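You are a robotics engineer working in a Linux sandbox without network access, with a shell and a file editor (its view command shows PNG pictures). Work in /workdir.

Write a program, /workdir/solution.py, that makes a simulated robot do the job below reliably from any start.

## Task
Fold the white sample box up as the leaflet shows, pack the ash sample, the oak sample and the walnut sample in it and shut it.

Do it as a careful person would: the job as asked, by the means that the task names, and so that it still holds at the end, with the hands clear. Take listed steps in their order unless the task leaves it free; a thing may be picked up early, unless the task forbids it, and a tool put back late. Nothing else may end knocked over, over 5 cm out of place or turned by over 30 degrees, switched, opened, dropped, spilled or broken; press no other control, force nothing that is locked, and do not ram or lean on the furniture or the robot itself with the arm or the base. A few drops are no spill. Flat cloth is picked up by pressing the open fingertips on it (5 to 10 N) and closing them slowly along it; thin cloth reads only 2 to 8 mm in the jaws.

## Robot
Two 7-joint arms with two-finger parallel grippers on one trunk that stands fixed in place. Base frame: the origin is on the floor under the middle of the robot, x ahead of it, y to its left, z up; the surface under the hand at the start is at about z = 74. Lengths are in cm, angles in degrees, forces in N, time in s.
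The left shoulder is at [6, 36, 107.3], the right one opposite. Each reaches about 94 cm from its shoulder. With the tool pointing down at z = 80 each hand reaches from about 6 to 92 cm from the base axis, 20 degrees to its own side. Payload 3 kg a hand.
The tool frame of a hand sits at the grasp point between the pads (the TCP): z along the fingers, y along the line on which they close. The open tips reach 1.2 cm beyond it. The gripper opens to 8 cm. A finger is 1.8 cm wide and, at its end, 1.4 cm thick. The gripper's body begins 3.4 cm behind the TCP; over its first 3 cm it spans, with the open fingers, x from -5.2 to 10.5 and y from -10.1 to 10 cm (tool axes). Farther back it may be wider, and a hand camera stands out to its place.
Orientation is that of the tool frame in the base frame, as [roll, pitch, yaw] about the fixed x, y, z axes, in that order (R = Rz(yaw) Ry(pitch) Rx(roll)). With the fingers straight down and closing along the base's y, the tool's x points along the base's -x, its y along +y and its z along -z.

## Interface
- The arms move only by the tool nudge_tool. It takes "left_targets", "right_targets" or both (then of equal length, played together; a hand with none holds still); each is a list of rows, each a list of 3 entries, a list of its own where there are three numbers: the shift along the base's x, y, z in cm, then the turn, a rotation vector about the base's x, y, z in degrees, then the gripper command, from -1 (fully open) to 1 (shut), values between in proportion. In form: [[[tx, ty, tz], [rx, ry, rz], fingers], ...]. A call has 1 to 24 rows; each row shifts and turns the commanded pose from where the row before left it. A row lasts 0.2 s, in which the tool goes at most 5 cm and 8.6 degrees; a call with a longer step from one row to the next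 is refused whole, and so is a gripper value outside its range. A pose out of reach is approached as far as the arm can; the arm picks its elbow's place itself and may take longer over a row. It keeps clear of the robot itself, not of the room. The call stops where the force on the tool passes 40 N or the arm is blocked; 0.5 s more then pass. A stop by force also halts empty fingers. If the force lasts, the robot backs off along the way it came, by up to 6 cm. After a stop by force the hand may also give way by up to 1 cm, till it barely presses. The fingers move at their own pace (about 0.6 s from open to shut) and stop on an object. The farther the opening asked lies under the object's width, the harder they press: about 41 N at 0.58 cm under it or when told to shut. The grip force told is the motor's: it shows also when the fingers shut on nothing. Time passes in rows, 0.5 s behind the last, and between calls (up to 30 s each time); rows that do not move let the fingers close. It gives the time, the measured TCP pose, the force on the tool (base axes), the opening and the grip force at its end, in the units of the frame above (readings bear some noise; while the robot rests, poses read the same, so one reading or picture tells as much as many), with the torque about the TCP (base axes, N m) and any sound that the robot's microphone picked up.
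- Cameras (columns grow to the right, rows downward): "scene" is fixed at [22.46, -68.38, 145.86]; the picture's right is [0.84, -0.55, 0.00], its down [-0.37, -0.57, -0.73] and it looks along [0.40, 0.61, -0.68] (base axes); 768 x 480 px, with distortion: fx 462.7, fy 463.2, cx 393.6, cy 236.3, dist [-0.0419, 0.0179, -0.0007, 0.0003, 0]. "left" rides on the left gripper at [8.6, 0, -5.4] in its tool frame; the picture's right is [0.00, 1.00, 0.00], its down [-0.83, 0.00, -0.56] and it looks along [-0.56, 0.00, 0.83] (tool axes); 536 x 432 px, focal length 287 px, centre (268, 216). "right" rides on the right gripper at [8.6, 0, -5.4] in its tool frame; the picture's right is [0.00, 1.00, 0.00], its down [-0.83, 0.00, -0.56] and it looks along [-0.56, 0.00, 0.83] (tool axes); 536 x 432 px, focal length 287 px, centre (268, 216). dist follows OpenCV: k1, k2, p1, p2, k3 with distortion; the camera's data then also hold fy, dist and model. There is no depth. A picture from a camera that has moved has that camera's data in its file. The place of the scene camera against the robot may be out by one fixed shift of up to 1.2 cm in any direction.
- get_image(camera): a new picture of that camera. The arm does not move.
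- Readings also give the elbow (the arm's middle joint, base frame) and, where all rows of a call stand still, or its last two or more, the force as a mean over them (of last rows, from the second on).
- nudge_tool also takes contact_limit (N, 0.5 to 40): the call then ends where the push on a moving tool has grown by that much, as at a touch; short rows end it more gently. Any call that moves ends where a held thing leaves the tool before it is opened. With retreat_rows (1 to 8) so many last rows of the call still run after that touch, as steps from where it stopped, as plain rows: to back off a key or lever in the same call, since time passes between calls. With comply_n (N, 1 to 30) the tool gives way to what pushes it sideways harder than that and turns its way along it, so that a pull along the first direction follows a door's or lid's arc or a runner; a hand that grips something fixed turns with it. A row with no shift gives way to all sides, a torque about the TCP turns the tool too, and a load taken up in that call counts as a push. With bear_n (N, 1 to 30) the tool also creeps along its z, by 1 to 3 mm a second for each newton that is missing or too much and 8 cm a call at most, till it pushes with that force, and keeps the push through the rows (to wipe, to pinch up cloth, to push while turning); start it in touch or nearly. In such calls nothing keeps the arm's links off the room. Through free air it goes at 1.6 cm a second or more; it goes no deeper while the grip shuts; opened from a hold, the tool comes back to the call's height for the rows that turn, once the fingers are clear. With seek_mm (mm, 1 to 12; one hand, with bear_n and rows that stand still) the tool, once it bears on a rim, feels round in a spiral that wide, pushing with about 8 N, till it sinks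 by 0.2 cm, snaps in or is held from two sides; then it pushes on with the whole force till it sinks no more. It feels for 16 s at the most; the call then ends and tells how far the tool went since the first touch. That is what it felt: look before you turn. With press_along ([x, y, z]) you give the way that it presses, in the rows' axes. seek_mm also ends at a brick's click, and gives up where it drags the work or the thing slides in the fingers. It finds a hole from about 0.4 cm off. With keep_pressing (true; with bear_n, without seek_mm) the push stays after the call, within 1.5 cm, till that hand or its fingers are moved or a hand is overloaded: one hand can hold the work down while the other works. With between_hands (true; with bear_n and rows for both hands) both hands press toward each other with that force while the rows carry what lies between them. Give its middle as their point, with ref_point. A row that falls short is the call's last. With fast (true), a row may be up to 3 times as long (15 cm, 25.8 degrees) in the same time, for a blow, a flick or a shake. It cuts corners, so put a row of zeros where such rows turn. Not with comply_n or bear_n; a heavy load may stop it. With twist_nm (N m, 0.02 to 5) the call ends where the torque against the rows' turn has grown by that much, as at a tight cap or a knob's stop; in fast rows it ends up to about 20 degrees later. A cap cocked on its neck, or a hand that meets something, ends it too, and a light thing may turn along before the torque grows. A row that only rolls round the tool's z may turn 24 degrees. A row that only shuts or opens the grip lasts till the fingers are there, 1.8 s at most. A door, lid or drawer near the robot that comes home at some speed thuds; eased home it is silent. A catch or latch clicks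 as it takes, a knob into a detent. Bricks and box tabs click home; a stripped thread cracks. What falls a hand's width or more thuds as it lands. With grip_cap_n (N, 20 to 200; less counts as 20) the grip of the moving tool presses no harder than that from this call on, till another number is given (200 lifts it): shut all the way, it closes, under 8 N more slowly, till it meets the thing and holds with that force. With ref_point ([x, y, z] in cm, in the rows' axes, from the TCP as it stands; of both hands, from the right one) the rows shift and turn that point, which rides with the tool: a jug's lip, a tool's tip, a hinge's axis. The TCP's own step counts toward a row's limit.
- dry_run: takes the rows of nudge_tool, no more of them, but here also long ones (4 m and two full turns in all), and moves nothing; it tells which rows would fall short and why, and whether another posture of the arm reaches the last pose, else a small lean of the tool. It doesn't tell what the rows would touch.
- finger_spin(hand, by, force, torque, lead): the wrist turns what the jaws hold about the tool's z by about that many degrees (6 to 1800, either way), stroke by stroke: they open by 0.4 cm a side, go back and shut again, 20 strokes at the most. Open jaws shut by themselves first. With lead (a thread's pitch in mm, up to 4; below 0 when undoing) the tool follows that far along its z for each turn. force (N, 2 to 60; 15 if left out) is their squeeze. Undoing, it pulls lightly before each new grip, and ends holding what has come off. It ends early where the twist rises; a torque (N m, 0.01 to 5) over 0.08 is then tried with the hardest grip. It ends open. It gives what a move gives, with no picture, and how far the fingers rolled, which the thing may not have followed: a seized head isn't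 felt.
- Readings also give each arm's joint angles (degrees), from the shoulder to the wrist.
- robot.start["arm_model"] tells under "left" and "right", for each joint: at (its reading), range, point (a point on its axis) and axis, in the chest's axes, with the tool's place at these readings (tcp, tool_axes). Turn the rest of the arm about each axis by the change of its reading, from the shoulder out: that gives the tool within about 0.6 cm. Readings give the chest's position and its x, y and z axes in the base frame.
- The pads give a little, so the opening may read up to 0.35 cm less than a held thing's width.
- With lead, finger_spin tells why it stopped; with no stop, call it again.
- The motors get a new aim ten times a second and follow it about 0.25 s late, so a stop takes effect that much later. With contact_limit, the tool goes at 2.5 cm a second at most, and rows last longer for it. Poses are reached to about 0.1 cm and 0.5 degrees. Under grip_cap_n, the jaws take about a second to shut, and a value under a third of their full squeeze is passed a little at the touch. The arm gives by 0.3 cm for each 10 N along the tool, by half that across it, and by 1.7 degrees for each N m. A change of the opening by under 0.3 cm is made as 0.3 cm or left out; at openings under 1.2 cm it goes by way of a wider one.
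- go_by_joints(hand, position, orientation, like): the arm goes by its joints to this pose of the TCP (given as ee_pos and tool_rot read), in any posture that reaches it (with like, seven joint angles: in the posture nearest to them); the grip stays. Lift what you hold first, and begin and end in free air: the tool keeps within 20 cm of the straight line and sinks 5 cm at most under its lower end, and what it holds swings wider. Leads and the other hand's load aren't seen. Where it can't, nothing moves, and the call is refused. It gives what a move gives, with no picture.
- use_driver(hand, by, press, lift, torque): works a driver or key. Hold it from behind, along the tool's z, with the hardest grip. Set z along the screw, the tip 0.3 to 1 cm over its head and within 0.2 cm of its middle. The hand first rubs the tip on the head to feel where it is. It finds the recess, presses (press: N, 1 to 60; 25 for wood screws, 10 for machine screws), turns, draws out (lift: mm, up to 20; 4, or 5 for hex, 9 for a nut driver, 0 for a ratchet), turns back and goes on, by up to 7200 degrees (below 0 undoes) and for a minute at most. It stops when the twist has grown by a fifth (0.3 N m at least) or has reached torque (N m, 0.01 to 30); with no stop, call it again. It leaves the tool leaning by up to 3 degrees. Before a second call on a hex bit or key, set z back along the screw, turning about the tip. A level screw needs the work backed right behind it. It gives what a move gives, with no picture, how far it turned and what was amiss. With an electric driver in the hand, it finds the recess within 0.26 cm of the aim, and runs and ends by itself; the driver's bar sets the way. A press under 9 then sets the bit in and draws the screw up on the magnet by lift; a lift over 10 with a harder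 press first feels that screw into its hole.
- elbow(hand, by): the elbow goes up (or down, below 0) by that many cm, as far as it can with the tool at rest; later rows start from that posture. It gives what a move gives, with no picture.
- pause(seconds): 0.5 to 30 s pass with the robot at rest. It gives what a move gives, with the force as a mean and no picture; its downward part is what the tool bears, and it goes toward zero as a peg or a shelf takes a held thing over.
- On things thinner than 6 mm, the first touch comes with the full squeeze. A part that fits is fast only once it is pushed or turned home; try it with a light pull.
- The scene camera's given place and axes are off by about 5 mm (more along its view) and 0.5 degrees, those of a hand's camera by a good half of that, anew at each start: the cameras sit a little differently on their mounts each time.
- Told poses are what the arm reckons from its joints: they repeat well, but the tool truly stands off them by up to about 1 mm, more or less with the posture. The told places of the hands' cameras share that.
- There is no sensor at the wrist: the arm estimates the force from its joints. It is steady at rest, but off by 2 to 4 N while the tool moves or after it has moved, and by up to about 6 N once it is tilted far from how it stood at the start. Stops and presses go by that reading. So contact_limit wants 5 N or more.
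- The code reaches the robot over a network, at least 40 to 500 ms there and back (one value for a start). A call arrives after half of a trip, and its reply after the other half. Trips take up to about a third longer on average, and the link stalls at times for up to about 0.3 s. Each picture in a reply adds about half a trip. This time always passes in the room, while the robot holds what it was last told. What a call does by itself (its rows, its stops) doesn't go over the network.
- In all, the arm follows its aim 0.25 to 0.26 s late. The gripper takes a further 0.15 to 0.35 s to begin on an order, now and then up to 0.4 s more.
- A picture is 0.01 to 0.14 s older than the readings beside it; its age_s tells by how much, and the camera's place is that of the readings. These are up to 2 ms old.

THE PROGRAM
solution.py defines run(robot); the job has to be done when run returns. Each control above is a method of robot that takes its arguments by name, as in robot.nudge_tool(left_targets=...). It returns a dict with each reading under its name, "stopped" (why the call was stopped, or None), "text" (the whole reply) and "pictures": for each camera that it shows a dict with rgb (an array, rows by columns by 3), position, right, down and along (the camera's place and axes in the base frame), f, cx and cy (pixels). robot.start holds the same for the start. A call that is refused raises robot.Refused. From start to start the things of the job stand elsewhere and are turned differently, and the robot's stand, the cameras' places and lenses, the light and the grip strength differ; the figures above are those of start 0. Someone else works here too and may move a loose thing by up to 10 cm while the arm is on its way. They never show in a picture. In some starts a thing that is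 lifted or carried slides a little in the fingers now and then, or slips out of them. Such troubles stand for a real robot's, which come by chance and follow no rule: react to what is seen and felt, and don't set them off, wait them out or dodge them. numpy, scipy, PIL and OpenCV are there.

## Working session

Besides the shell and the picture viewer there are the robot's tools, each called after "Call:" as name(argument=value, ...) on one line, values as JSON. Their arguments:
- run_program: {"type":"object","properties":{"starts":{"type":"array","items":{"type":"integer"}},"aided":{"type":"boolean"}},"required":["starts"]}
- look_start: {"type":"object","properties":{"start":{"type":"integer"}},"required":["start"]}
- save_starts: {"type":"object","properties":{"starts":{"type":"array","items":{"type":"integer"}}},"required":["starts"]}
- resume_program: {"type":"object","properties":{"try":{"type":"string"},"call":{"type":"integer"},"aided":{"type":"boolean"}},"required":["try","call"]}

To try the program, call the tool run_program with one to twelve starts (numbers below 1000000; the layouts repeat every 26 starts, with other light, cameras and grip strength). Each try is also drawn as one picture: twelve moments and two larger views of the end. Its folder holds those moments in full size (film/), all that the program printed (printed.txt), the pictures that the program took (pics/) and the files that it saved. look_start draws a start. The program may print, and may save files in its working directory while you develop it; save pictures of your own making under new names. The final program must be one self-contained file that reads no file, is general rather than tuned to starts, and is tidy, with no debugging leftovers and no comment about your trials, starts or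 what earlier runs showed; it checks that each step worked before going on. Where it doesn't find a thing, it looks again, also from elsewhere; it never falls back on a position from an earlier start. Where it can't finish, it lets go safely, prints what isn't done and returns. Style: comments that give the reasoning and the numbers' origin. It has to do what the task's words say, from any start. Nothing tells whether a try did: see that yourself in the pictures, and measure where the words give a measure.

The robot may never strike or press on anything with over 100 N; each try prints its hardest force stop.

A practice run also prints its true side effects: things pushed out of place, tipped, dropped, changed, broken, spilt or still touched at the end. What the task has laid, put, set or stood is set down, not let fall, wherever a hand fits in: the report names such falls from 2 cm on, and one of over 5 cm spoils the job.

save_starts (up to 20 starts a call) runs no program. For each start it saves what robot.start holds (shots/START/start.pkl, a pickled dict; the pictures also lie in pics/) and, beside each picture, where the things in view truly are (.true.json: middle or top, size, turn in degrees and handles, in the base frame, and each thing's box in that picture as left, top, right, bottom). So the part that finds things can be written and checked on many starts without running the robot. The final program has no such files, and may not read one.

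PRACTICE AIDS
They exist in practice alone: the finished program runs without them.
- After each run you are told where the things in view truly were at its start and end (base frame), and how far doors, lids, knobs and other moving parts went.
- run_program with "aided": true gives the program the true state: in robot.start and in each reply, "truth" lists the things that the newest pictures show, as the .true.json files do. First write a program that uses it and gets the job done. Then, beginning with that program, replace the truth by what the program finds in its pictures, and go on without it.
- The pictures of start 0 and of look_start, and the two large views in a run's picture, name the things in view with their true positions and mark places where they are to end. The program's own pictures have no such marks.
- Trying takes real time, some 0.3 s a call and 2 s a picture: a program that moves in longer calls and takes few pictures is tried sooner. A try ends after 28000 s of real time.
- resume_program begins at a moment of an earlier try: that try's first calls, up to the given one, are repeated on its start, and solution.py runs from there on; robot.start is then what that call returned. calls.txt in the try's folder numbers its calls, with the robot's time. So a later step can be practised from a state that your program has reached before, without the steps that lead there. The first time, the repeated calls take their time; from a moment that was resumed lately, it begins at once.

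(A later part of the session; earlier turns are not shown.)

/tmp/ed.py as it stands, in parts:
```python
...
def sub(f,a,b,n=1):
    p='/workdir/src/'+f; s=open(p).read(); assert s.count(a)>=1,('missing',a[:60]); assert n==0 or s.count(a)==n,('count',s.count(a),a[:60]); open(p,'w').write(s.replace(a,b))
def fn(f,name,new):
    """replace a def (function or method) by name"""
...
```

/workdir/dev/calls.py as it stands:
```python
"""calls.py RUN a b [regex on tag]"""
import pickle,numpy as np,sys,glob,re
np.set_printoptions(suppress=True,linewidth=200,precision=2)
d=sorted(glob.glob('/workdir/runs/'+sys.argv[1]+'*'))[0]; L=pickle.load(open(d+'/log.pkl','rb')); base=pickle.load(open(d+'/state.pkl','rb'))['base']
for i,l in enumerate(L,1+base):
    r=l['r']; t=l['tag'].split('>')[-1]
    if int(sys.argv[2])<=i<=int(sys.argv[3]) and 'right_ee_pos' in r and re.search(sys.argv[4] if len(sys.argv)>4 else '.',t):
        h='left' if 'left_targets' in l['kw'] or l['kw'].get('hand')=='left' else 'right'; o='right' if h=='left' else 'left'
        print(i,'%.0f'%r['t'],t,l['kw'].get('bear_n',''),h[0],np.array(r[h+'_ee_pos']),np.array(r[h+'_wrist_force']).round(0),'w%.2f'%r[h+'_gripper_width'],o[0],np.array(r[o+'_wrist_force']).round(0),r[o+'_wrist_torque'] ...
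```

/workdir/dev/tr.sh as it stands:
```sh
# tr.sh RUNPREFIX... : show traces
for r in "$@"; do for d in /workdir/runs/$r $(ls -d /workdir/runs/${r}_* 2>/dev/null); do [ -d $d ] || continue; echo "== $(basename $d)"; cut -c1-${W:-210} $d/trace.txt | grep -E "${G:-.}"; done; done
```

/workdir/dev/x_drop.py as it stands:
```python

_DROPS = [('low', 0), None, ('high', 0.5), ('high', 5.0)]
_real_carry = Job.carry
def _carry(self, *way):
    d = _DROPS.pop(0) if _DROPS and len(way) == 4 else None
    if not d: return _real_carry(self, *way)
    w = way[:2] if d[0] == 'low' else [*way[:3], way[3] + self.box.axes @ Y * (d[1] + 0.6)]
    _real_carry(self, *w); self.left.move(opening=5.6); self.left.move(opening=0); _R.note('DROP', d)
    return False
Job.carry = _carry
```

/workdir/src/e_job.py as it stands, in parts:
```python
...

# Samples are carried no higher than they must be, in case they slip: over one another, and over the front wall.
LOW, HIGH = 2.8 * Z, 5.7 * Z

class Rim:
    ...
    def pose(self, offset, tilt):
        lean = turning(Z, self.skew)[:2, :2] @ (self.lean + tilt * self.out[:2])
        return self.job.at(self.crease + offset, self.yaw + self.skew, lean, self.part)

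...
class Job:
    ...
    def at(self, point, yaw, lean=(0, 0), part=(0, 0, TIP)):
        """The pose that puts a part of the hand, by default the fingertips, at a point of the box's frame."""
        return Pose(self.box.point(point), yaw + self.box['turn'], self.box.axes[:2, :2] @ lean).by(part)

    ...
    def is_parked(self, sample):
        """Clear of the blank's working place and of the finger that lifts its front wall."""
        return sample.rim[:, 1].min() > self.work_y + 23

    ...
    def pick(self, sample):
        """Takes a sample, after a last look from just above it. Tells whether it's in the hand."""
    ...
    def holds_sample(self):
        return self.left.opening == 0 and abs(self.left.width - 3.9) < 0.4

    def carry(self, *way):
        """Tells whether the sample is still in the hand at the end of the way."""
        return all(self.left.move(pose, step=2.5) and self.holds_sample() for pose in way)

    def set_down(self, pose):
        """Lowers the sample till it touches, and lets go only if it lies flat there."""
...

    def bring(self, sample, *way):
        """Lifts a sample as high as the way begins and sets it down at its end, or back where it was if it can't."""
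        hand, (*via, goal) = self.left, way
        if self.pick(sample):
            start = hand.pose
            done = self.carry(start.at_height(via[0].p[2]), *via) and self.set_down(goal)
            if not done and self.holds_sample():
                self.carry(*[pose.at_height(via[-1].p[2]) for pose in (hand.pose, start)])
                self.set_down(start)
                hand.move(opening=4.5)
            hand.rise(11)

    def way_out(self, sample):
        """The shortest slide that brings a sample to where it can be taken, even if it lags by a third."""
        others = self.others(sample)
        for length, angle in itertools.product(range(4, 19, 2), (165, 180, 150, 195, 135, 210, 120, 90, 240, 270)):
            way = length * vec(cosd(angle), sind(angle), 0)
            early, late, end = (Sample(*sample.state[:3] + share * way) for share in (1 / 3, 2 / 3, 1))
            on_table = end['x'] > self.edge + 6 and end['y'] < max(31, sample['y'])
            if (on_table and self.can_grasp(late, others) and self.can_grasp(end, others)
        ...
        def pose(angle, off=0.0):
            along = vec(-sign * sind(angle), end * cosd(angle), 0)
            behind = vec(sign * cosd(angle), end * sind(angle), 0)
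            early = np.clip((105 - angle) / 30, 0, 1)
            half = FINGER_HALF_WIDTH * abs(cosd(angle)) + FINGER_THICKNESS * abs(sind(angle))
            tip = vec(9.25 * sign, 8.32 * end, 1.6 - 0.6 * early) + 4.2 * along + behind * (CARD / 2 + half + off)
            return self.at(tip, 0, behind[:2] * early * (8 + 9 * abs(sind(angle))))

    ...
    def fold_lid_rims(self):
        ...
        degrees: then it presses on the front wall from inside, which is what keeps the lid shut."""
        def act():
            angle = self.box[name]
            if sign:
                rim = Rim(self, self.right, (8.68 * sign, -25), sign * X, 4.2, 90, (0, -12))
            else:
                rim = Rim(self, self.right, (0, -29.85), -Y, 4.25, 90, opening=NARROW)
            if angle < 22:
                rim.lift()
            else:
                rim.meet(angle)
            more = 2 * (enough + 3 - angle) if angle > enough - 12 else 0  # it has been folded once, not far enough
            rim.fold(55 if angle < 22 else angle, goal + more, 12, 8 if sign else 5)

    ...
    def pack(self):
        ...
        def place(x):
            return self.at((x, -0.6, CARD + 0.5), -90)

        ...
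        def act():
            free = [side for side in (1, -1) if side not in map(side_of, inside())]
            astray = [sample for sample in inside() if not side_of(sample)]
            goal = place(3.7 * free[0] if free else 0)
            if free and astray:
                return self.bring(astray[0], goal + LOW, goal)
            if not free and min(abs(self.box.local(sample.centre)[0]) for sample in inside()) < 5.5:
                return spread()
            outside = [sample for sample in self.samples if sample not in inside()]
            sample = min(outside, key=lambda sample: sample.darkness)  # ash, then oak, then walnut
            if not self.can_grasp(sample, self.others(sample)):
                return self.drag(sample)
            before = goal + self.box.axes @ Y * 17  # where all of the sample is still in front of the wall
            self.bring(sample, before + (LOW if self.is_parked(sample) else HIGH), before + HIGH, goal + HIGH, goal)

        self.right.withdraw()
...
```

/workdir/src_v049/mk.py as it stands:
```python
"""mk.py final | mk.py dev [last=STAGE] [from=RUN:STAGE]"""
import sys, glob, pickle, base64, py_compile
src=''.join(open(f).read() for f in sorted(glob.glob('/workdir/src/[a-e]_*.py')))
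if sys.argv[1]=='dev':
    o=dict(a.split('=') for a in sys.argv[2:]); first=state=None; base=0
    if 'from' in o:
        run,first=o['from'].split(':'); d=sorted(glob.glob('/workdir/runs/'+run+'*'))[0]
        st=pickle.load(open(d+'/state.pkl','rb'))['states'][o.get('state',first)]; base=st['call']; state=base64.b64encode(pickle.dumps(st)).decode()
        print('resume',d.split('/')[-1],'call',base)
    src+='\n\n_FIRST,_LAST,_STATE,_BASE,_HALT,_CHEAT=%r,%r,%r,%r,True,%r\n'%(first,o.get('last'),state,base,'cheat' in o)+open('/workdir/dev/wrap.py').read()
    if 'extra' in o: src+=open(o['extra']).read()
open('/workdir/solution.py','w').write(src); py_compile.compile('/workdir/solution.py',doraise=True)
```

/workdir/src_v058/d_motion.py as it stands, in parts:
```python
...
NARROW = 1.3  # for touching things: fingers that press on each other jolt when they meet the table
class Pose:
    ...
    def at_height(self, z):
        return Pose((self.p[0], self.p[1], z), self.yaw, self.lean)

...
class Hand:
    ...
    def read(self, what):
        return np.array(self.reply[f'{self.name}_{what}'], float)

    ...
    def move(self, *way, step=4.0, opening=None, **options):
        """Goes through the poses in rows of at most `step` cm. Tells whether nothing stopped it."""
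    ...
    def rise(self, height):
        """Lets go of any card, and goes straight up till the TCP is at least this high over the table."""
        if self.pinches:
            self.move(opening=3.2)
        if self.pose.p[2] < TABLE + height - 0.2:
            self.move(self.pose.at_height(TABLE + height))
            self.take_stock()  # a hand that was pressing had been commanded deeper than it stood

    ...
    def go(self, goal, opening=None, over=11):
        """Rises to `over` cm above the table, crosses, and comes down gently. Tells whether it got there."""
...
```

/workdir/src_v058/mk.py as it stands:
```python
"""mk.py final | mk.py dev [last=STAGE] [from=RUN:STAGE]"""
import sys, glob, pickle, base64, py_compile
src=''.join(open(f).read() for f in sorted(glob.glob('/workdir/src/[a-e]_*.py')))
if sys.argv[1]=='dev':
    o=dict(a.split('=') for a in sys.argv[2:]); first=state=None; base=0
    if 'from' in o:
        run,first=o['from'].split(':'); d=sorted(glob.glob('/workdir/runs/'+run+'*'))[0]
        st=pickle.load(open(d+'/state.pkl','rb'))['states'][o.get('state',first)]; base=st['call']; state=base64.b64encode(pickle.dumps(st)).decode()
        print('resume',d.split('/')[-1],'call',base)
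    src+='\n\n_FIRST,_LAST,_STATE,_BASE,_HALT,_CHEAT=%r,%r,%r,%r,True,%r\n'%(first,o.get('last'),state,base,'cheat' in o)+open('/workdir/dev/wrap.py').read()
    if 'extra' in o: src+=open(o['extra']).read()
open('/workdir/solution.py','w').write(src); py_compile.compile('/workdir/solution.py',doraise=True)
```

Call:
resume_program(try="058_start23", call=470, aided=true)

```text
start 23: the program ran to its end; ended at 1225 s after 125 calls; force stops 0; side effects: oak sample was let fall 4 cm into its place; walnut sample was let fall 3 cm into its place; picture: runs/059_start23/film.png
truly, at the start (base frame, cm): white sample box middle [68.0, -24.0, 74.1], turned -166.0 degrees; ash sample middle [65.9, 11.1, 74.8], turned -131.0 degrees; white sample box inside top [68.1, -24.2, 74.3], turned -166.0 degrees; oak sample middle [74.9, 10.6, 74.8], turned 86.0 degrees; walnut sample middle [54.1, 3.4, 74.8], turned -111.0 degrees; white sample box right side middle [56.8, -26.8, 74.1], turned to 0.0 degrees (shut 90.0, open 0.0); white sample box right back ear middle [59.5, -37.6, 74.1], turned to 0.0 degrees (shut 90.0, open 0.0); white sample box back wall middle [70.7, -34.8, 74.1], turned to -0.0 degrees (shut 90.0, open 0.0); white sample box right front ear middle [54.0, -15.9, 74.1], turned to -0.0 degrees (shut 90.0, open 0.0); white sample box front wall middle [65.3, -13.2, 74.1], turned to -0.0 degrees (shut 90.0, open 0.0); white sample box wall top middle [64.6, -10.5, 74.1], turned to -0.0 degrees (shut 90.0, open 0.0); white sample box left side middle [79.3, -21.2, 74.1], turned to 0.0 degrees (shut 90.0, open 0.0); white sample box inner wall middle [64.0, -7.9, 74.1], turned to -0.0 degrees (shut 90.0, open 0.0); white sample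 box right lid wing middle [63.1, -48.0, 74.1], turned to 0.0 degrees (shut 90.0, open 0.0); white sample box lid middle [73.3, -45.1, 74.1], turned to 0.0 degrees (shut 90.0, open 0.0); white sample box left back ear middle [82.0, -31.9, 74.1], turned to 0.0 degrees (shut 90.0, open 0.0)
truly, at the end (base frame, cm): white sample box middle [60.5, -3.7, 74.1], turned 179.0 degrees; ash sample middle [66.3, -4.3, 75.1], turned -90.0 degrees; white sample box inside top [60.5, -3.8, 74.3], turned 179.0 degrees; oak sample middle [54.6, -2.9, 75.1], turned 88.0 degrees; walnut sample middle [60.4, 0.9, 78.0], turned -90.0 degrees; white sample box lid flap middle [60.3, -29.5, 88.4], turned to 59.1 degrees (shut 90.0, open 0.0); white sample box right lid wing middle [51.7, -22.1, 83.4], turned to 91.4 degrees (shut 90.0, open 0.0); white sample box lid middle [60.4, -23.0, 81.7], turned to -0.4 degrees (shut 90.0, open 0.0); white sample box wall top middle [60.6, 4.7, 79.1], turned to 89.0 degrees (shut 90.0, open 0.0); white sample box front wall middle [60.6, 5.0, 76.6], turned to 89.4 degrees (shut 90.0, open 0.0); white sample box inner wall middle [60.6, 4.3, 76.7], turned to 90.2 degrees (shut 90.0, open 0.0); white sample box left lid wing middle [69.1, -22.2, 83.4], turned to 89.6 degrees (shut 90.0, open 0.0); white sample box right side middle [51.4, -3.6, 76.6], turned to 90.4 degrees (shut 90.0, open 0.0); white sample box right back ear middle [54.1, -12.1, 76.6], turned to 86.5 degrees (shut 90.0, open 0.0); white sample box left side middle [69.7, -3.7, 76.6], turned to 89.1 degrees (shut 90.0, open 0.0); white sample box back wall middle [60.4, -14.3, 75.6], turned to 35.6 degrees (shut 90.0, open 0.0)
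truly, parts that move: white sample box right side turns from 90 (shut) to 0 (open) degrees: 0 at the start, 0 to 139.8 on the way, 90.4 at the end; white sample box right back ear turns from 90 (shut) to 0 (open) degrees: 0 at the start, -8 to 149.3 on the way, 86.5 at the end; white sample box back wall turns from 90 (shut) to 0 (open) degrees: -0 at the start, -2 to 35.6 on the way, 35.6 at the end; white sample box right front ear turns from 90 (shut) to 0 (open) degrees: -0 at the start, -7.7 to 150.5 on the way, 89.6 at the end; white sample box front wall turns from 90 (shut) to 0 (open) degrees: -0 at the start, -0 to 90.5 on the way, 89.4 at the end; white sample box wall top turns from 90 (shut) to 0 (open) degrees: -0 at the start, -0.3 to 89.6 on the way, 89 at the end; white sample box left side turns from 90 (shut) to 0 (open) degrees: 0 at the start, 0 to 139.4 on the way, 89.1 at the end; white sample box inner wall turns from 90 (shut) to 0 (open) degrees: -0 at the start, -0 to 110.1 on the way, 90.2 at the end
```

```bash
cd /workdir && W=220 sh dev/tr.sh 059; cat runs/059_start23/printed.txt; ls runs/059_start23/pics | tail -8
```

```text
== 059_start23
[470 1027s] ## pack
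[477 1038s] samples [62.6 26.9 90. ] fit 1.00 a err [-0.1  0.2 -0. ]; [70.7 26.6 90. ] fit 1.00 o err [-0.1  0.2 -0. ]; [54.7 25.9 90.5] fit 0.97 w err [-0.1  0.3  0.5] cpu 1.2
[480 1044s] samples [62.6 26.7 89.8] fit 1.00 a err [-0.1 -0.  -0.2] cpu 0.2
[487 1058s] DROP ('low', 0)
[494 1066s] fit ok ag 0.95 [60.5 -3.7 -0.4] err [-0.    0.02 -0.13]  cpu 0.5
[495 1066s] samples  cpu 0.5
[499 1074s] samples [64.1 12.6 90. ] fit 1.00 a err [-0.1  0.1  0. ]; [70.7 26.5 90.1] fit 1.00 o err [-0.1  0.1  0.1]; [54.7 25.9 90.2] fit 0.97 w err [-0.1  0.3  0.2] cpu 1.2
[502 1080s] samples [64.2 12.5 89.8] fit 1.00 a err [-0.   0.  -0.2] cpu 0.1
[519 1105s] fit ok ag 0.96 [60.5 -3.7 -0.4] err [-0.04  0.02 -0.09]  cpu 0.5
[520 1105s] samples [63.9 -4.3 89.9] fit 1.00 a err [-0.1  0.  -0.1] cpu 0.5
[524 1112s] samples [70.7 26.6 90.1] fit 1.00 o err [-0.1  0.2  0.1]; [64.1 -4.4 90.1] fit 1.00 a err [ 0.1 -0.1  0.1]; [54.7 25.9 90.3] fit 1.00 w err [-0.1  0.3  0.3] cpu 1.1
[527 1118s] samples [70.8 26.4 89.7] fit 1.00 o err [-0.  -0.  -0.3] cpu 0.1
[536 1136s] DROP ('high', 0.5)
[543 1144s] fit ok ag 0.98 [60.5 -3.7 -0.4] err [-0.    0.03 -0.08]  cpu 0.5
[544 1144s] samples [56.5 -3.1 90. ] fit 1.00 o err [-0.1 -0.   0. ]; [63.9 -4.3 89.2] fit 1.00 a err [-0.1 -0.  -0.8] cpu 0.4
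[548 1151s] samples [64.1 -4.4 90. ] fit 1.00 a err [ 0.1 -0.1  0. ]; [54.7 25.9 90.3] fit 1.00 w err [-0.1  0.3  0.3] cpu 1.1
[560 1171s] fit ok ag 0.96 [60.5 -3.7 -0.4] err [-0.05  0.01 -0.11]  cpu 0.5
[561 1171s] samples [54.5 -3.  88. ] fit 1.00 o err [-0.1 -0.1 -0. ]; [66.3 -4.3 89.6] fit 1.00 a err [ 0.  -0.  -0.4] cpu 0.4
[565 1178s] samples [66.5 -4.4 89.6] fit 1.00 a err [ 0.2 -0.1 -0.4]; [54.7 25.9 90.2] fit 0.97 w err [-0.1  0.3  0.2] cpu 1.0
[568 1184s] samples [54.7 25.6 90.3] fit 1.00 w err [-0.1  0.   0.3] cpu 0.2
[577 1201s] DROP ('high', 5.0)
[584 1208s] fit ok ag 0.97 [60.5 -3.6 -0.4] err [-0.02  0.06 -0.1 ]  cpu 0.5
[585 1208s] samples [66.2 -3.2 89.8] fit 0.97 a err [-0.1  1.1 -0.2]; [54.4 -3.  87.7] fit 0.93 o err [-0.2 -0.1 -0.3] cpu 0.5
[589 1215s] samples [66.6 -4.5 89.6] fit 0.95 a err [ 0.3 -0.2 -0.4] cpu 1.1
[592 1220s] samples [66.4 -4.4 89.9] fit 1.00 a err [ 0.1 -0.1 -0.1] cpu 1.1
[595 1225s] samples [54.6 -3.  87.4] fit 1.00 o err [ 0.  -0.1 -0.6]; [66.5 -4.4 89.7] fit 0.98 a err [ 0.2 -0.1 -0.3]; [61.7  0.8 40.2] fit 0.90 w err [  1.3  -0.1 -49.8] cpu 1.0
[595 1225s] ## end
644_left.json
644_left.png
648_left.json
648_left.png
651_left.json
651_left.png
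654_left.json
654_left.png
```

View /workdir/runs/059_start23/film.png

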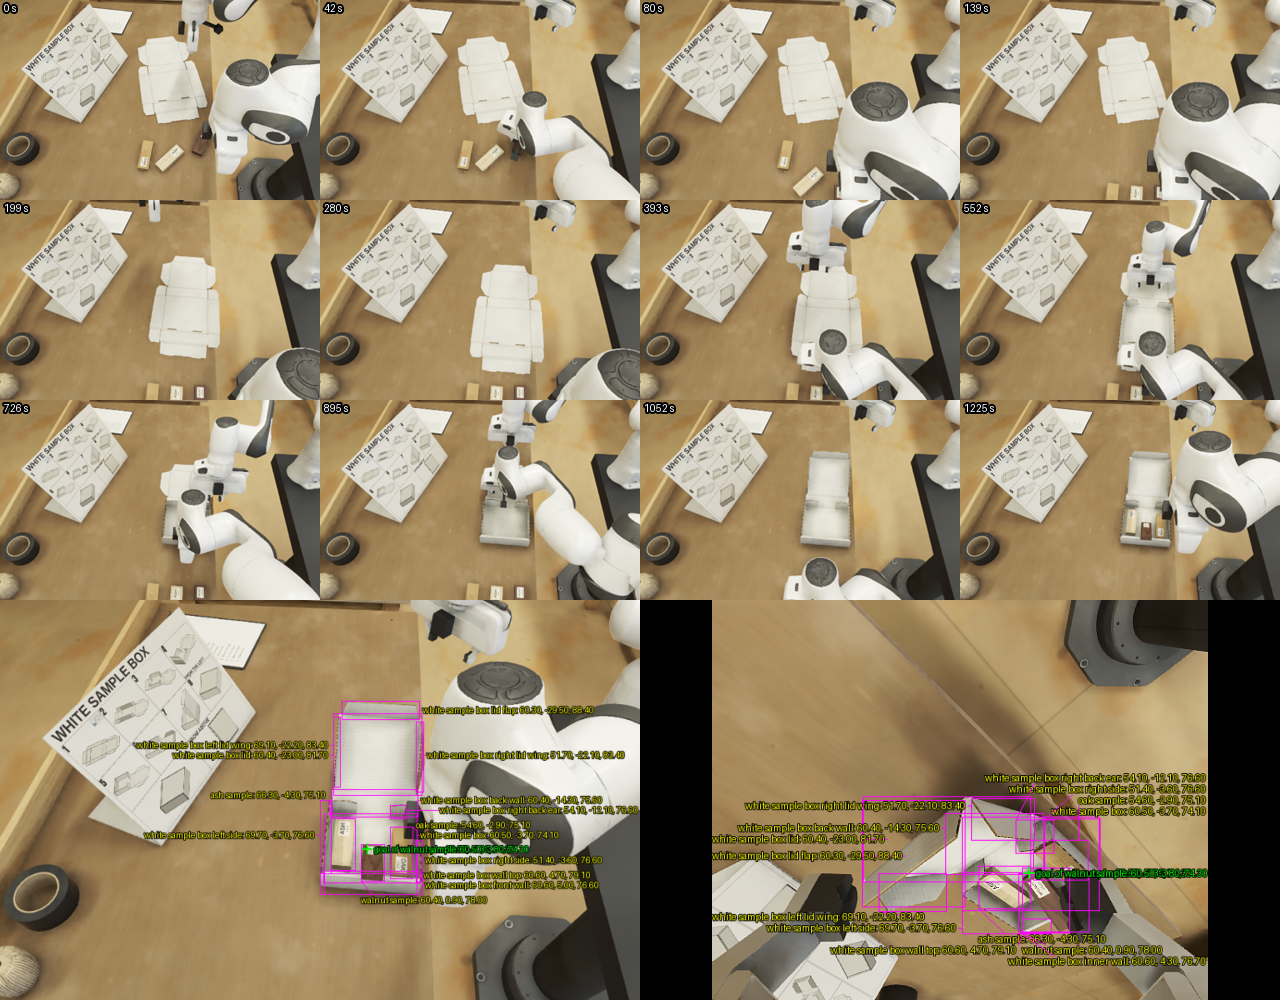

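```bash
cd /workdir && cat > /tmp/e.py <<'EOF'
exec(open('/workdir/dev/ed.py').read())
fn('e_job.py','bring','''
    def bring(self, sample, *way):
        """Lifts a sample as high as the way begins and sets it down at its end, or back where it was if it can't.

        Tells whether it was lost on the way.
        """
        hand, (*via, goal) = self.left, way
        if not self.pick(sample):
            return False
        start = hand.pose
        done = self.carry(start.at_height(via[0].p[2]), *via) and self.set_down(goal)
        lost = not done and not self.holds_sample()
        if not done and not lost:
            self.carry(*[pose.at_height(via[-1].p[2]) for pose in (hand.pose, start)])
            self.set_down(start)
            hand.move(opening=4.5)
        hand.rise(11)
        return lost
''')
sub('e_job.py','''        def act():
            free = [side''','''        def clear_wall(x):
            """A sample that has slipped may lean on the front wall. The fingers push its end off, and down."""
            start, *way = [self.at((x, y, z), -90) for y, z in ((16.5, 5.7), (6, 5.7), (6, 2.4))]
            if hand.go(start, NARROW):
                hand.move(*way, step=0.7, contact_limit=10)

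        def act():
            free = [side''')
sub('e_job.py','''            goal = place(3.7 * free[0] if free else 0)
''','''            x = 3.7 * free[0] if free else 0
            goal = place(x)
''')
sub('e_job.py','''            self.bring(sample, before + (LOW if self.is_parked(sample) else HIGH), before + HIGH, goal + HIGH, goal)
''','''            if self.bring(sample, before + (LOW if self.is_parked(sample) else HIGH), before + HIGH, goal + HIGH, goal):
                clear_wall(x)
''')
EOF
python3 /tmp/e.py; sed -i "s/^_DROPS = .*/_DROPS = [('high', 10.5), ('high', 7.0), None, ('high', 4.0)]/" dev/x_drop.py; python3 src/mk.py dev from=058_start23:pack extra=dev/x_drop.py
```

```text
resume 058_start23 call 470
```

Call:
resume_program(try="058_start23", call=470, aided=true)

```text
start 23: the program ran to its end; ended at 1154 s after 72 calls; force stops 0; side effects: none; picture: runs/060_start23/film.png
truly, at the start (base frame, cm): white sample box middle [68.0, -24.0, 74.1], turned -166.0 degrees; ash sample middle [65.9, 11.1, 74.8], turned -131.0 degrees; white sample box inside top [68.1, -24.2, 74.3], turned -166.0 degrees; oak sample middle [74.9, 10.6, 74.8], turned 86.0 degrees; walnut sample middle [54.1, 3.4, 74.8], turned -111.0 degrees; white sample box right side middle [56.8, -26.8, 74.1], turned to 0.0 degrees (shut 90.0, open 0.0); white sample box right back ear middle [59.5, -37.6, 74.1], turned to 0.0 degrees (shut 90.0, open 0.0); white sample box back wall middle [70.7, -34.8, 74.1], turned to -0.0 degrees (shut 90.0, open 0.0); white sample box right front ear middle [54.0, -15.9, 74.1], turned to -0.0 degrees (shut 90.0, open 0.0); white sample box front wall middle [65.3, -13.2, 74.1], turned to -0.0 degrees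 (shut 90.0, open 0.0); white sample box wall top middle [64.6, -10.5, 74.1], turned to -0.0 degrees (shut 90.0, open 0.0); white sample box left side middle [79.3, -21.2, 74.1], turned to 0.0 degrees (shut 90.0, open 0.0); white sample box inner wall middle [64.0, -7.9, 74.1], turned to -0.0 degrees (shut 90.0, open 0.0); white sample box right lid wing middle [63.1, -48.0, 74.1], turned to 0.0 degrees (shut 90.0, open 0.0); white sample box lid middle [73.3, -45.1, 74.1], turned to 0.0 degrees (shut 90.0, open 0.0); white sample box left back ear middle [82.0, -31.9, 74.1], turned to 0.0 degrees (shut 90.0, open 0.0)
truly, at the end (base frame, cm): white sample box middle [60.2, 22.6, 74.1], turned -170.0 degrees; ash sample middle [62.3, 26.9, 77.9], turned -91.0 degrees; white sample box inside top [60.2, 22.4, 74.3], turned -170.0 degrees; oak sample middle [71.4, 26.6, 74.8], turned 95.0 degrees; white sample box front wall middle [58.7, 31.1, 76.6], turned to 89.4 degrees (shut 90.0, open 0.0); white sample box inner wall middle [58.8, 30.4, 76.7], turned to 90.2 degrees (shut 90.0, open 0.0); white sample box right side middle [51.2, 21.0, 76.6], turned to 90.3 degrees (shut 90.0, open 0.0); white sample box right back ear middle [55.3, 13.1, 76.6], turned to 86.2 degrees (shut 90.0, open 0.0); white sample box left side middle [69.2, 24.1, 76.6], turned to 89.1 degrees (shut 90.0, open 0.0); white sample box back wall middle [62.0, 12.0, 75.5], turned to 33.1 degrees (shut 90.0, open 0.0); white sample box left back ear middle [68.0, 15.2, 76.6], turned to 85.6 degrees (shut 90.0, open 0.0); white sample box lid flap middle [64.7, -3.7, 87.3], turned to 59.1 degrees (shut 90.0, open 0.0); white sample box right lid wing middle [54.9, 2.3, 82.9], turned to 91.3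 degrees (shut 90.0, open 0.0); white sample box lid middle [63.5, 3.1, 81.1], turned to -1.8 degrees (shut 90.0, open 0.0); white sample box left lid wing middle [72.0, 5.3, 82.9], turned to 89.6 degrees (shut 90.0, open 0.0)
truly, parts that move: white sample box right side turns from 90 (shut) to 0 (open) degrees: 0 at the start, 0 to 90.4 on the way, 90.3 at the end; white sample box right back ear turns from 90 (shut) to 0 (open) degrees: 0 at the start, 0 to 86.5 on the way, 86.2 at the end; white sample box back wall turns from 90 (shut) to 0 (open) degrees: -0 at the start, -0 to 35.6 on the way, 33.1 at the end; white sample box right front ear turns from 90 (shut) to 0 (open) degrees: -0 at the start, -0 to -0 on the way, -0 at the end; white sample box front wall turns from 90 (shut) to 0 (open) degrees: -0 at the start, -0 to 89.4 on the way, 89.4 at the end; white sample box wall top turns from 90 (shut) to 0 (open) degrees: -0 at the start, -0 to 89 on the way, 89 at the end; white sample box left side turns from 90 (shut) to 0 (open) degrees: 0 at the start, 0 to 89.1 on the way, 89.1 at the end; white sample box inner wall turns from 90 (shut) to 0 (open) degrees: -0 at the start, -0 to 90.2 on the way, 90.2 at the end
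Gave up at: finding the box again. Not done: pack, shut
```

```bash
cd /workdir && W=220 sh dev/tr.sh 060; python3 dev/calls.py 060 484 530 | cut -c1-120
```

```text
== 060_start23
[470 1027s] ## pack
[477 1038s] samples [62.6 26.8 89.9] fit 1.00 a err [-0.1  0.1 -0.1]; [70.7 26.6 89.9] fit 1.00 o err [-0.1  0.2 -0.1]; [54.7 25.9 90.1] fit 0.93 w err [-0.1  0.3  0.1] cpu 1.1
[480 1043s] samples [62.6 26.7 89.9] fit 1.00 a err [-0.1  0.  -0.1] cpu 0.1
[489 1059s] DROP ('high', 10.5)
[501 1076s] fit ok ag 0.95 [60.5 -3.7 -0.4] err [-0.03  0.01  0.08] ~FWG=95/90  cpu 0.6
[502 1076s] samples  cpu 0.5
[506 1083s] samples [70.7 26.6 90. ] fit 1.00 o err [-0.1  0.2  0. ]; [62.5 29.9 89.6] fit 0.98 a err [-0.1  0.2  0.6]; [54.7 25.9 90.3] fit 0.93 w err [-0.1  0.3  0.3] cpu 1.1
[509 1089s] samples [62.5 29.7 89.6] fit 1.00 a err [-0.1  0.   0.6] cpu 0.1
[518 1105s] DROP ('high', 7.0)
[521 1110s]   ! pack>act>bring>set_down:1073 stopped in row 2 (left hand): changed by as much as was asked; the commanded pose now lies on the row's line, as far along as the tool got
[529 1121s] fit FAIL ag 0.02 [60.5 -3.7 -0.4] err [  0.27 -26.29 -10.11] ~FWG=95/90  cpu 6.0
[534 1132s] fit FAIL ag 0.02 [60.5 -3.7 -0.4] err [  0.27 -26.29 -10.11] ~FWG=95/90  cpu 6.1
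[539 1144s] fit FAIL ag 0.06 [60.5 -3.7 -0.4] err [  0.27 -26.29 -10.08] ~FWG=95/90  cpu 4.9
[542 1154s] ## end
484 1051 carry:1068  l [62.57 26.72 78.81] [ 1. -1. -1.] w3.92 r [ 0. -0. -1.] 0.02 
485 1053 carry:1068  l [64.2  12.59 78.76] [-1.  1.  1.] w3.92 r [ 1.  2. -1.] 0.0 
486 1054 carry:1068  l [64.22 12.56 81.74] [ 1. -1. -2.] w3.92 r [ 0.  0. -1.] -0.08 
487 1056 carry:1068  l [64.16  6.62 81.68] [ 0. -0.  0.] w3.92 r [ 1.  0. -2.] -0.12 
488 1057 bring:1088  l [64.14  6.61 81.69] [-0.  0.  1.] w5.60 r [ 1.  1. -1.] -0.13 
489 1059 bring:1088  l [64.14  6.62 81.69] [-0.  0.  1.] w3.86 r [ 1.  1. -1.] -0.13 
490 1060 carry:1068  l [64.14  6.62 81.69] [-0.  0.  0.] w3.86 r [ 1.  1. -1.] -0.13 
491 1062 carry:1068  l [62.52 26.69 81.68] [ 1. -1.  1.] w3.86 r [ 0.  2. -0.] -0.12 
492 1065 set_down:1073  l [62.55 26.71 76.78] [-2. -1.  3.] w3.89 r [ 1. -0. -2.] -0.11 
493 1066 set_down:1074  l [62.54 26.73 76.78] [-2.  1.  1.] w3.89 r [ 1.  0. -1.] -0.09 STOP
494 1068 bring:1093  l [62.54 26.72 76.77] [-1.  0.  0.] w4.48 r [ 1.  0. -1.] -0.09 
495 1069 rise:748  l [62.51 26.74 84.97] [ 1. -0. -0.] w4.48 r [ 1. -0.  0.] -0.08 
496 1070 rise:748  l [62.54 26.72 90.24] [ 0. -2. -1.] w4.48 r [1. 0. 0.] -0.09 
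497 1072 swing:759  l [67.52  6.16 92.23] [ 2. -0.  0.] w4.48 r [ 1.  0. -2.] -0.04 
498 1074 go:772  l [67.55  2.16 90.15] [ 1.  0. -0.] w7.98 r [2. 0. 0.] -0.06 
500 1076 views:964  l [53.51  2.19 90.12] [ 0. -1. -0.] w7.98 r [ 2.  1. -1.] -0.08 
503 1079 rise:748  l [ 53.48   2.12 102.97] [ 0. -1. -2.] w7.98 r [ 1.  0. -1.] -0.01 
504 1082 swing:759  l [ 56.33  25.96 105.02] [ 2. -0. -0.] w7.98 r [ 2.  1. -0.] 0.02 
505 1083 go:772  l [ 56.32  22.06 103.02] [-1.  0.  1.] w7.98 r [1. 0. 1.] -0.01 
507 1088 swing:759  l [62.49 33.86 89.75] [-0.  0.  1.] w7.98 r [ 1.  1. -1.] -0.01 
508 1089 go:772  l [62.41 29.99 87.63] [-1.  1.  0.] w5.57 r [2. 2. 0.] -0.01 
510 1091 pick:1054  l [62.43 29.78 81.69] [ 0. -0.  1.] w5.57 r [ 1.  1. -1.] -0.06 
511 1094 pick:1055  l [62.45 29.79 75.66] [-0. -1.  1.] w5.57 r [ 1.  1. -1.] -0.08 
512 1096 pick:1056  l [62.45 29.78 75.67] [-1. -1.  1.] w3.92 r [ 1.  1. -1.] -0.08 
513 1097 carry:1068  l [62.46 29.76 78.76] [-1. -0. -1.] w3.92 r [ 1.  1. -1.] -0.07 
514 1099 carry:1068  l [64.27 12.7  78.71] [0. 1. 2.] w3.92 r [ 1.  1. -1.] -0.07 
515 1100 carry:1068  l [64.31 12.7  81.67] [-0.  0. -1.] w3.92 r [-1.  1. -1.] -0.03 
516 1102 carry:1068  l [64.18  3.28 81.69] [-0.  1. -1.] w3.92 r [ 1.  0. -1.] -0.04 
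517 1103 bring:1088  l [64.23  3.27 81.68] [ 0.  1. -1.] w5.63 r [ 1.  0. -2.] -0.01 
518 1105 bring:1088  l [64.22  3.27 81.68] [ 0.  1. -0.] w3.92 r [ 1.  0. -2.] 0.0 
519 1106 carry:1068  l [64.22  3.27 81.68] [ 0.  1. -1.] w3.92 r [ 1.  0. -2.] -0.01 
520 1109 carry:1068  l [62.41 29.68 81.7 ] [-0. -2.  3.] w3.92 r [ 3.  0. -1.] 0.02 
521 1110 set_down:1073  l [62.52 29.67 81.45] [-1. -1. -0.] w3.92 r [ 1.  2. -1.] 0.03 STOP
522 1112 bring:1093  l [62.46 29.63 81.55] [-0.  0.  1.] w4.51 r [ 1.  2. -1.] 0.03 
523 1113 rise:748  l [62.42 29.63 85.08] [ 1. -0. -1.] w4.51 r [ 0.  1. -1.] -0.04 
524 1114 rise:748  l [62.48 29.67 90.19] [-1. -1. -0.] w4.51 r [ 1.  1. -0.] -0.03 
525 1117 swing:759  l [67.56  6.34 92.26] [0. 1. 0.] w4.51 r [0. 1. 0.] -0.03 
526 1118 go:772  l [67.43  2.22 90.05] [-1.  1.  0.] w8.01 r [1. 1. 1.] -0.08 
528 1121 views:964  l [53.51  2.21 90.16] [0. 1. 0.] w8.01 r [ 1.  0. -1.] -0.1 
530 1128 rise:748  l [53.52  2.32 96.18] [-1. -1.  0.] w8.01 r [ 1. -0. -0.] -0.11 
```

View /workdir/runs/060_start23/film.png

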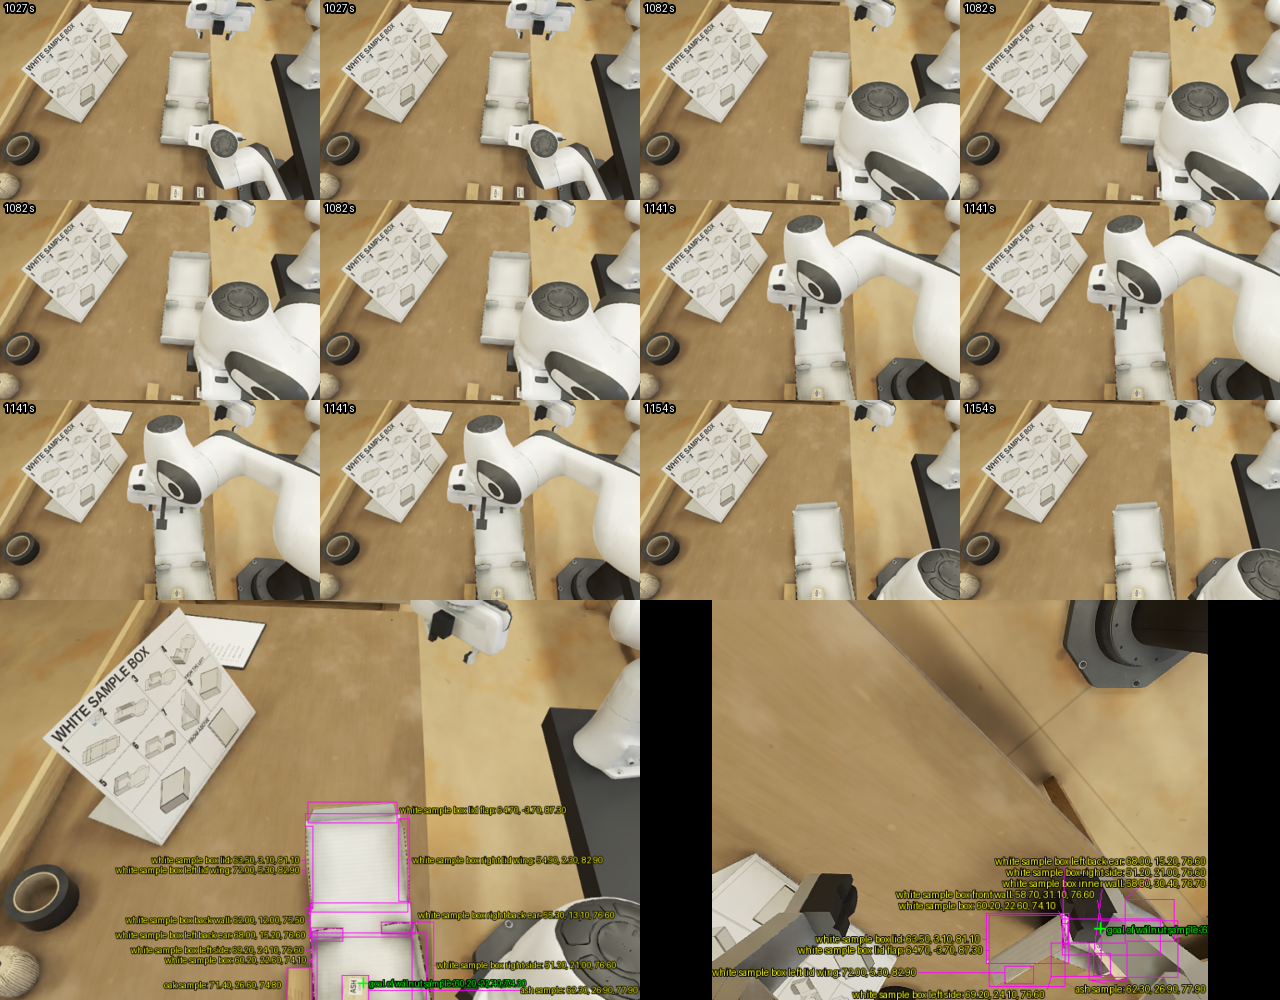

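```bash
cd /workdir && cat > /tmp/e.py <<'EOF'
exec(open('/workdir/dev/ed.py').read())
sub('e_job.py','''            self.carry(*[pose.at_height(via[-1].p[2]) for pose in (hand.pose, start)])
''','''            self.carry(*[pose.at_height(via[-1].p[2] + 3.5) for pose in (hand.pose, start)])  # an end may hang down
''')
sub('e_job.py','''LOW, HIGH = 2.8 * Z, 5.7 * Z''','''LOW, HIGH = 2.8 * Z, 6.0 * Z''')
sub('e_job.py','''# Samples are carried no higher than they must be, in case they slip: over one another, and over the front wall.
''','''# Samples are carried no higher than they must be, in case they slip: 1 cm over one another or over the front wall.
''')
EOF
python3 /tmp/e.py; sed -i "s/self.left.move(opening=5.6); self.left.move(opening=0)/self.left.move(opening=5.6); self.left.rise(11); self.left.move(opening=0)/" dev/x_drop.py; python3 src/mk.py dev from=058_start23:pack extra=dev/x_drop.py
```

```text
resume 058_start23 call 470
```

Call:
resume_program(try="058_start23", call=470, aided=true)

```text
start 23: the program ran to its end; ended at 1119 s after 52 calls; force stops 0; side effects: ash sample was let fall 3 cm into its place; picture: runs/061_start23/film.png
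truly, at the start (base frame, cm): white sample box middle [68.0, -24.0, 74.1], turned -166.0 degrees; ash sample middle [65.9, 11.1, 74.8], turned -131.0 degrees; white sample box inside top [68.1, -24.2, 74.3], turned -166.0 degrees; oak sample middle [74.9, 10.6, 74.8], turned 86.0 degrees; walnut sample middle [54.1, 3.4, 74.8], turned -111.0 degrees; white sample box right side middle [56.8, -26.8, 74.1], turned to 0.0 degrees (shut 90.0, open 0.0); white sample box right back ear middle [59.5, -37.6, 74.1], turned to 0.0 degrees (shut 90.0, open 0.0); white sample box back wall middle [70.7, -34.8, 74.1], turned to -0.0 degrees (shut 90.0, open 0.0); white sample box right front ear middle [54.0, -15.9, 74.1], turned to -0.0 degrees (shut 90.0, open 0.0); white sample box front wall middle [65.3, -13.2, 74.1], turned to -0.0 degrees (shut 90.0, open 0.0); white sample box wall top middle [64.6, -10.5, 74.1], turned to -0.0 degrees (shut 90.0, open 0.0); white sample box left side middle [79.3, -21.2, 74.1], turned to 0.0 degrees (shut 90.0, open 0.0); white sample box inner wall middle [64.0, -7.9, 74.1], turned to -0.0 degrees (shut 90.0, open 0.0); white sample box right lid wing middle [63.1, -48.0, 74.1], turned to 0.0 degrees (shut 90.0, open 0.0); white sample box lid middle [73.3, -45.1, 74.1], turned to 0.0 degrees (shut 90.0, open 0.0); white sample box left back ear middle [82.0, -31.9, 74.1], turned to 0.0 degrees (shut 90.0, open 0.0)
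truly, at the end (base frame, cm): white sample box middle [60.3, -7.9, 74.1], turned 177.0 degrees; ash sample middle [64.5, 4.3, 77.8], turned -92.0 degrees; white sample box inside top [60.3, -8.1, 74.3], turned 177.0 degrees; oak sample middle [70.8, 26.4, 74.8], turned 90.0 degrees; walnut sample middle [54.8, 25.6, 74.8], turned -90.0 degrees; white sample box lid flap middle [59.2, -34.0, 88.0], turned to 59.1 degrees (shut 90.0, open 0.0); white sample box right lid wing middle [50.8, -26.2, 83.3], turned to 91.4 degrees (shut 90.0, open 0.0); white sample box lid middle [59.4, -27.3, 81.5], turned to -0.7 degrees (shut 90.0, open 0.0); white sample box left lid wing middle [68.2, -26.9, 83.3], turned to 89.6 degrees (shut 90.0, open 0.0); white sample box right back ear middle [53.5, -16.1, 76.6], turned to 86.3 degrees (shut 90.0, open 0.0); white sample box back wall middle [59.8, -18.6, 75.6], turned to 34.7 degrees (shut 90.0, open 0.0); white sample box left back ear middle [66.4, -16.7, 76.6], turned to 85.6 degrees (shut 90.0, open 0.0); white sample box right side middle [51.2, -7.5, 76.6], turned to 90.4 degrees (shut 90.0, open 0.0); white sample box left side middle [69.5, -8.3, 76.6], turned to 89.1 degrees (shut 90.0, open 0.0); white sample box wall top middle [60.7, 0.5, 79.1], turned to 88.2 degrees (shut 90.0, open 0.0); white sample box front wall middle [60.7, 0.8, 76.6], turned to 89.4 degrees (shut 90.0, open 0.0)
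truly, parts that move: white sample box right side turns from 90 (shut) to 0 (open) degrees: 0 at the start, 0 to 90.4 on the way, 90.4 at the end; white sample box right back ear turns from 90 (shut) to 0 (open) degrees: 0 at the start, 0 to 86.5 on the way, 86.3 at the end; white sample box back wall turns from 90 (shut) to 0 (open) degrees: -0 at the start, -0 to 35.6 on the way, 34.7 at the end; white sample box right front ear turns from 90 (shut) to 0 (open) degrees: -0 at the start, -0 to -0 on the way, -0 at the end; white sample box front wall turns from 90 (shut) to 0 (open) degrees: -0 at the start, -0 to 89.4 on the way, 89.4 at the end; white sample box wall top turns from 90 (shut) to 0 (open) degrees: -0 at the start, -0 to 89 on the way, 88.2 at the end; white sample box left side turns from 90 (shut) to 0 (open) degrees: 0 at the start, 0 to 89.1 on the way, 89.1 at the end; white sample box inner wall turns from 90 (shut) to 0 (open) degrees: -0 at the start, -0 to 91 on the way, 91 at the end
Gave up at: finding the samples. Not done: pack, shut
```

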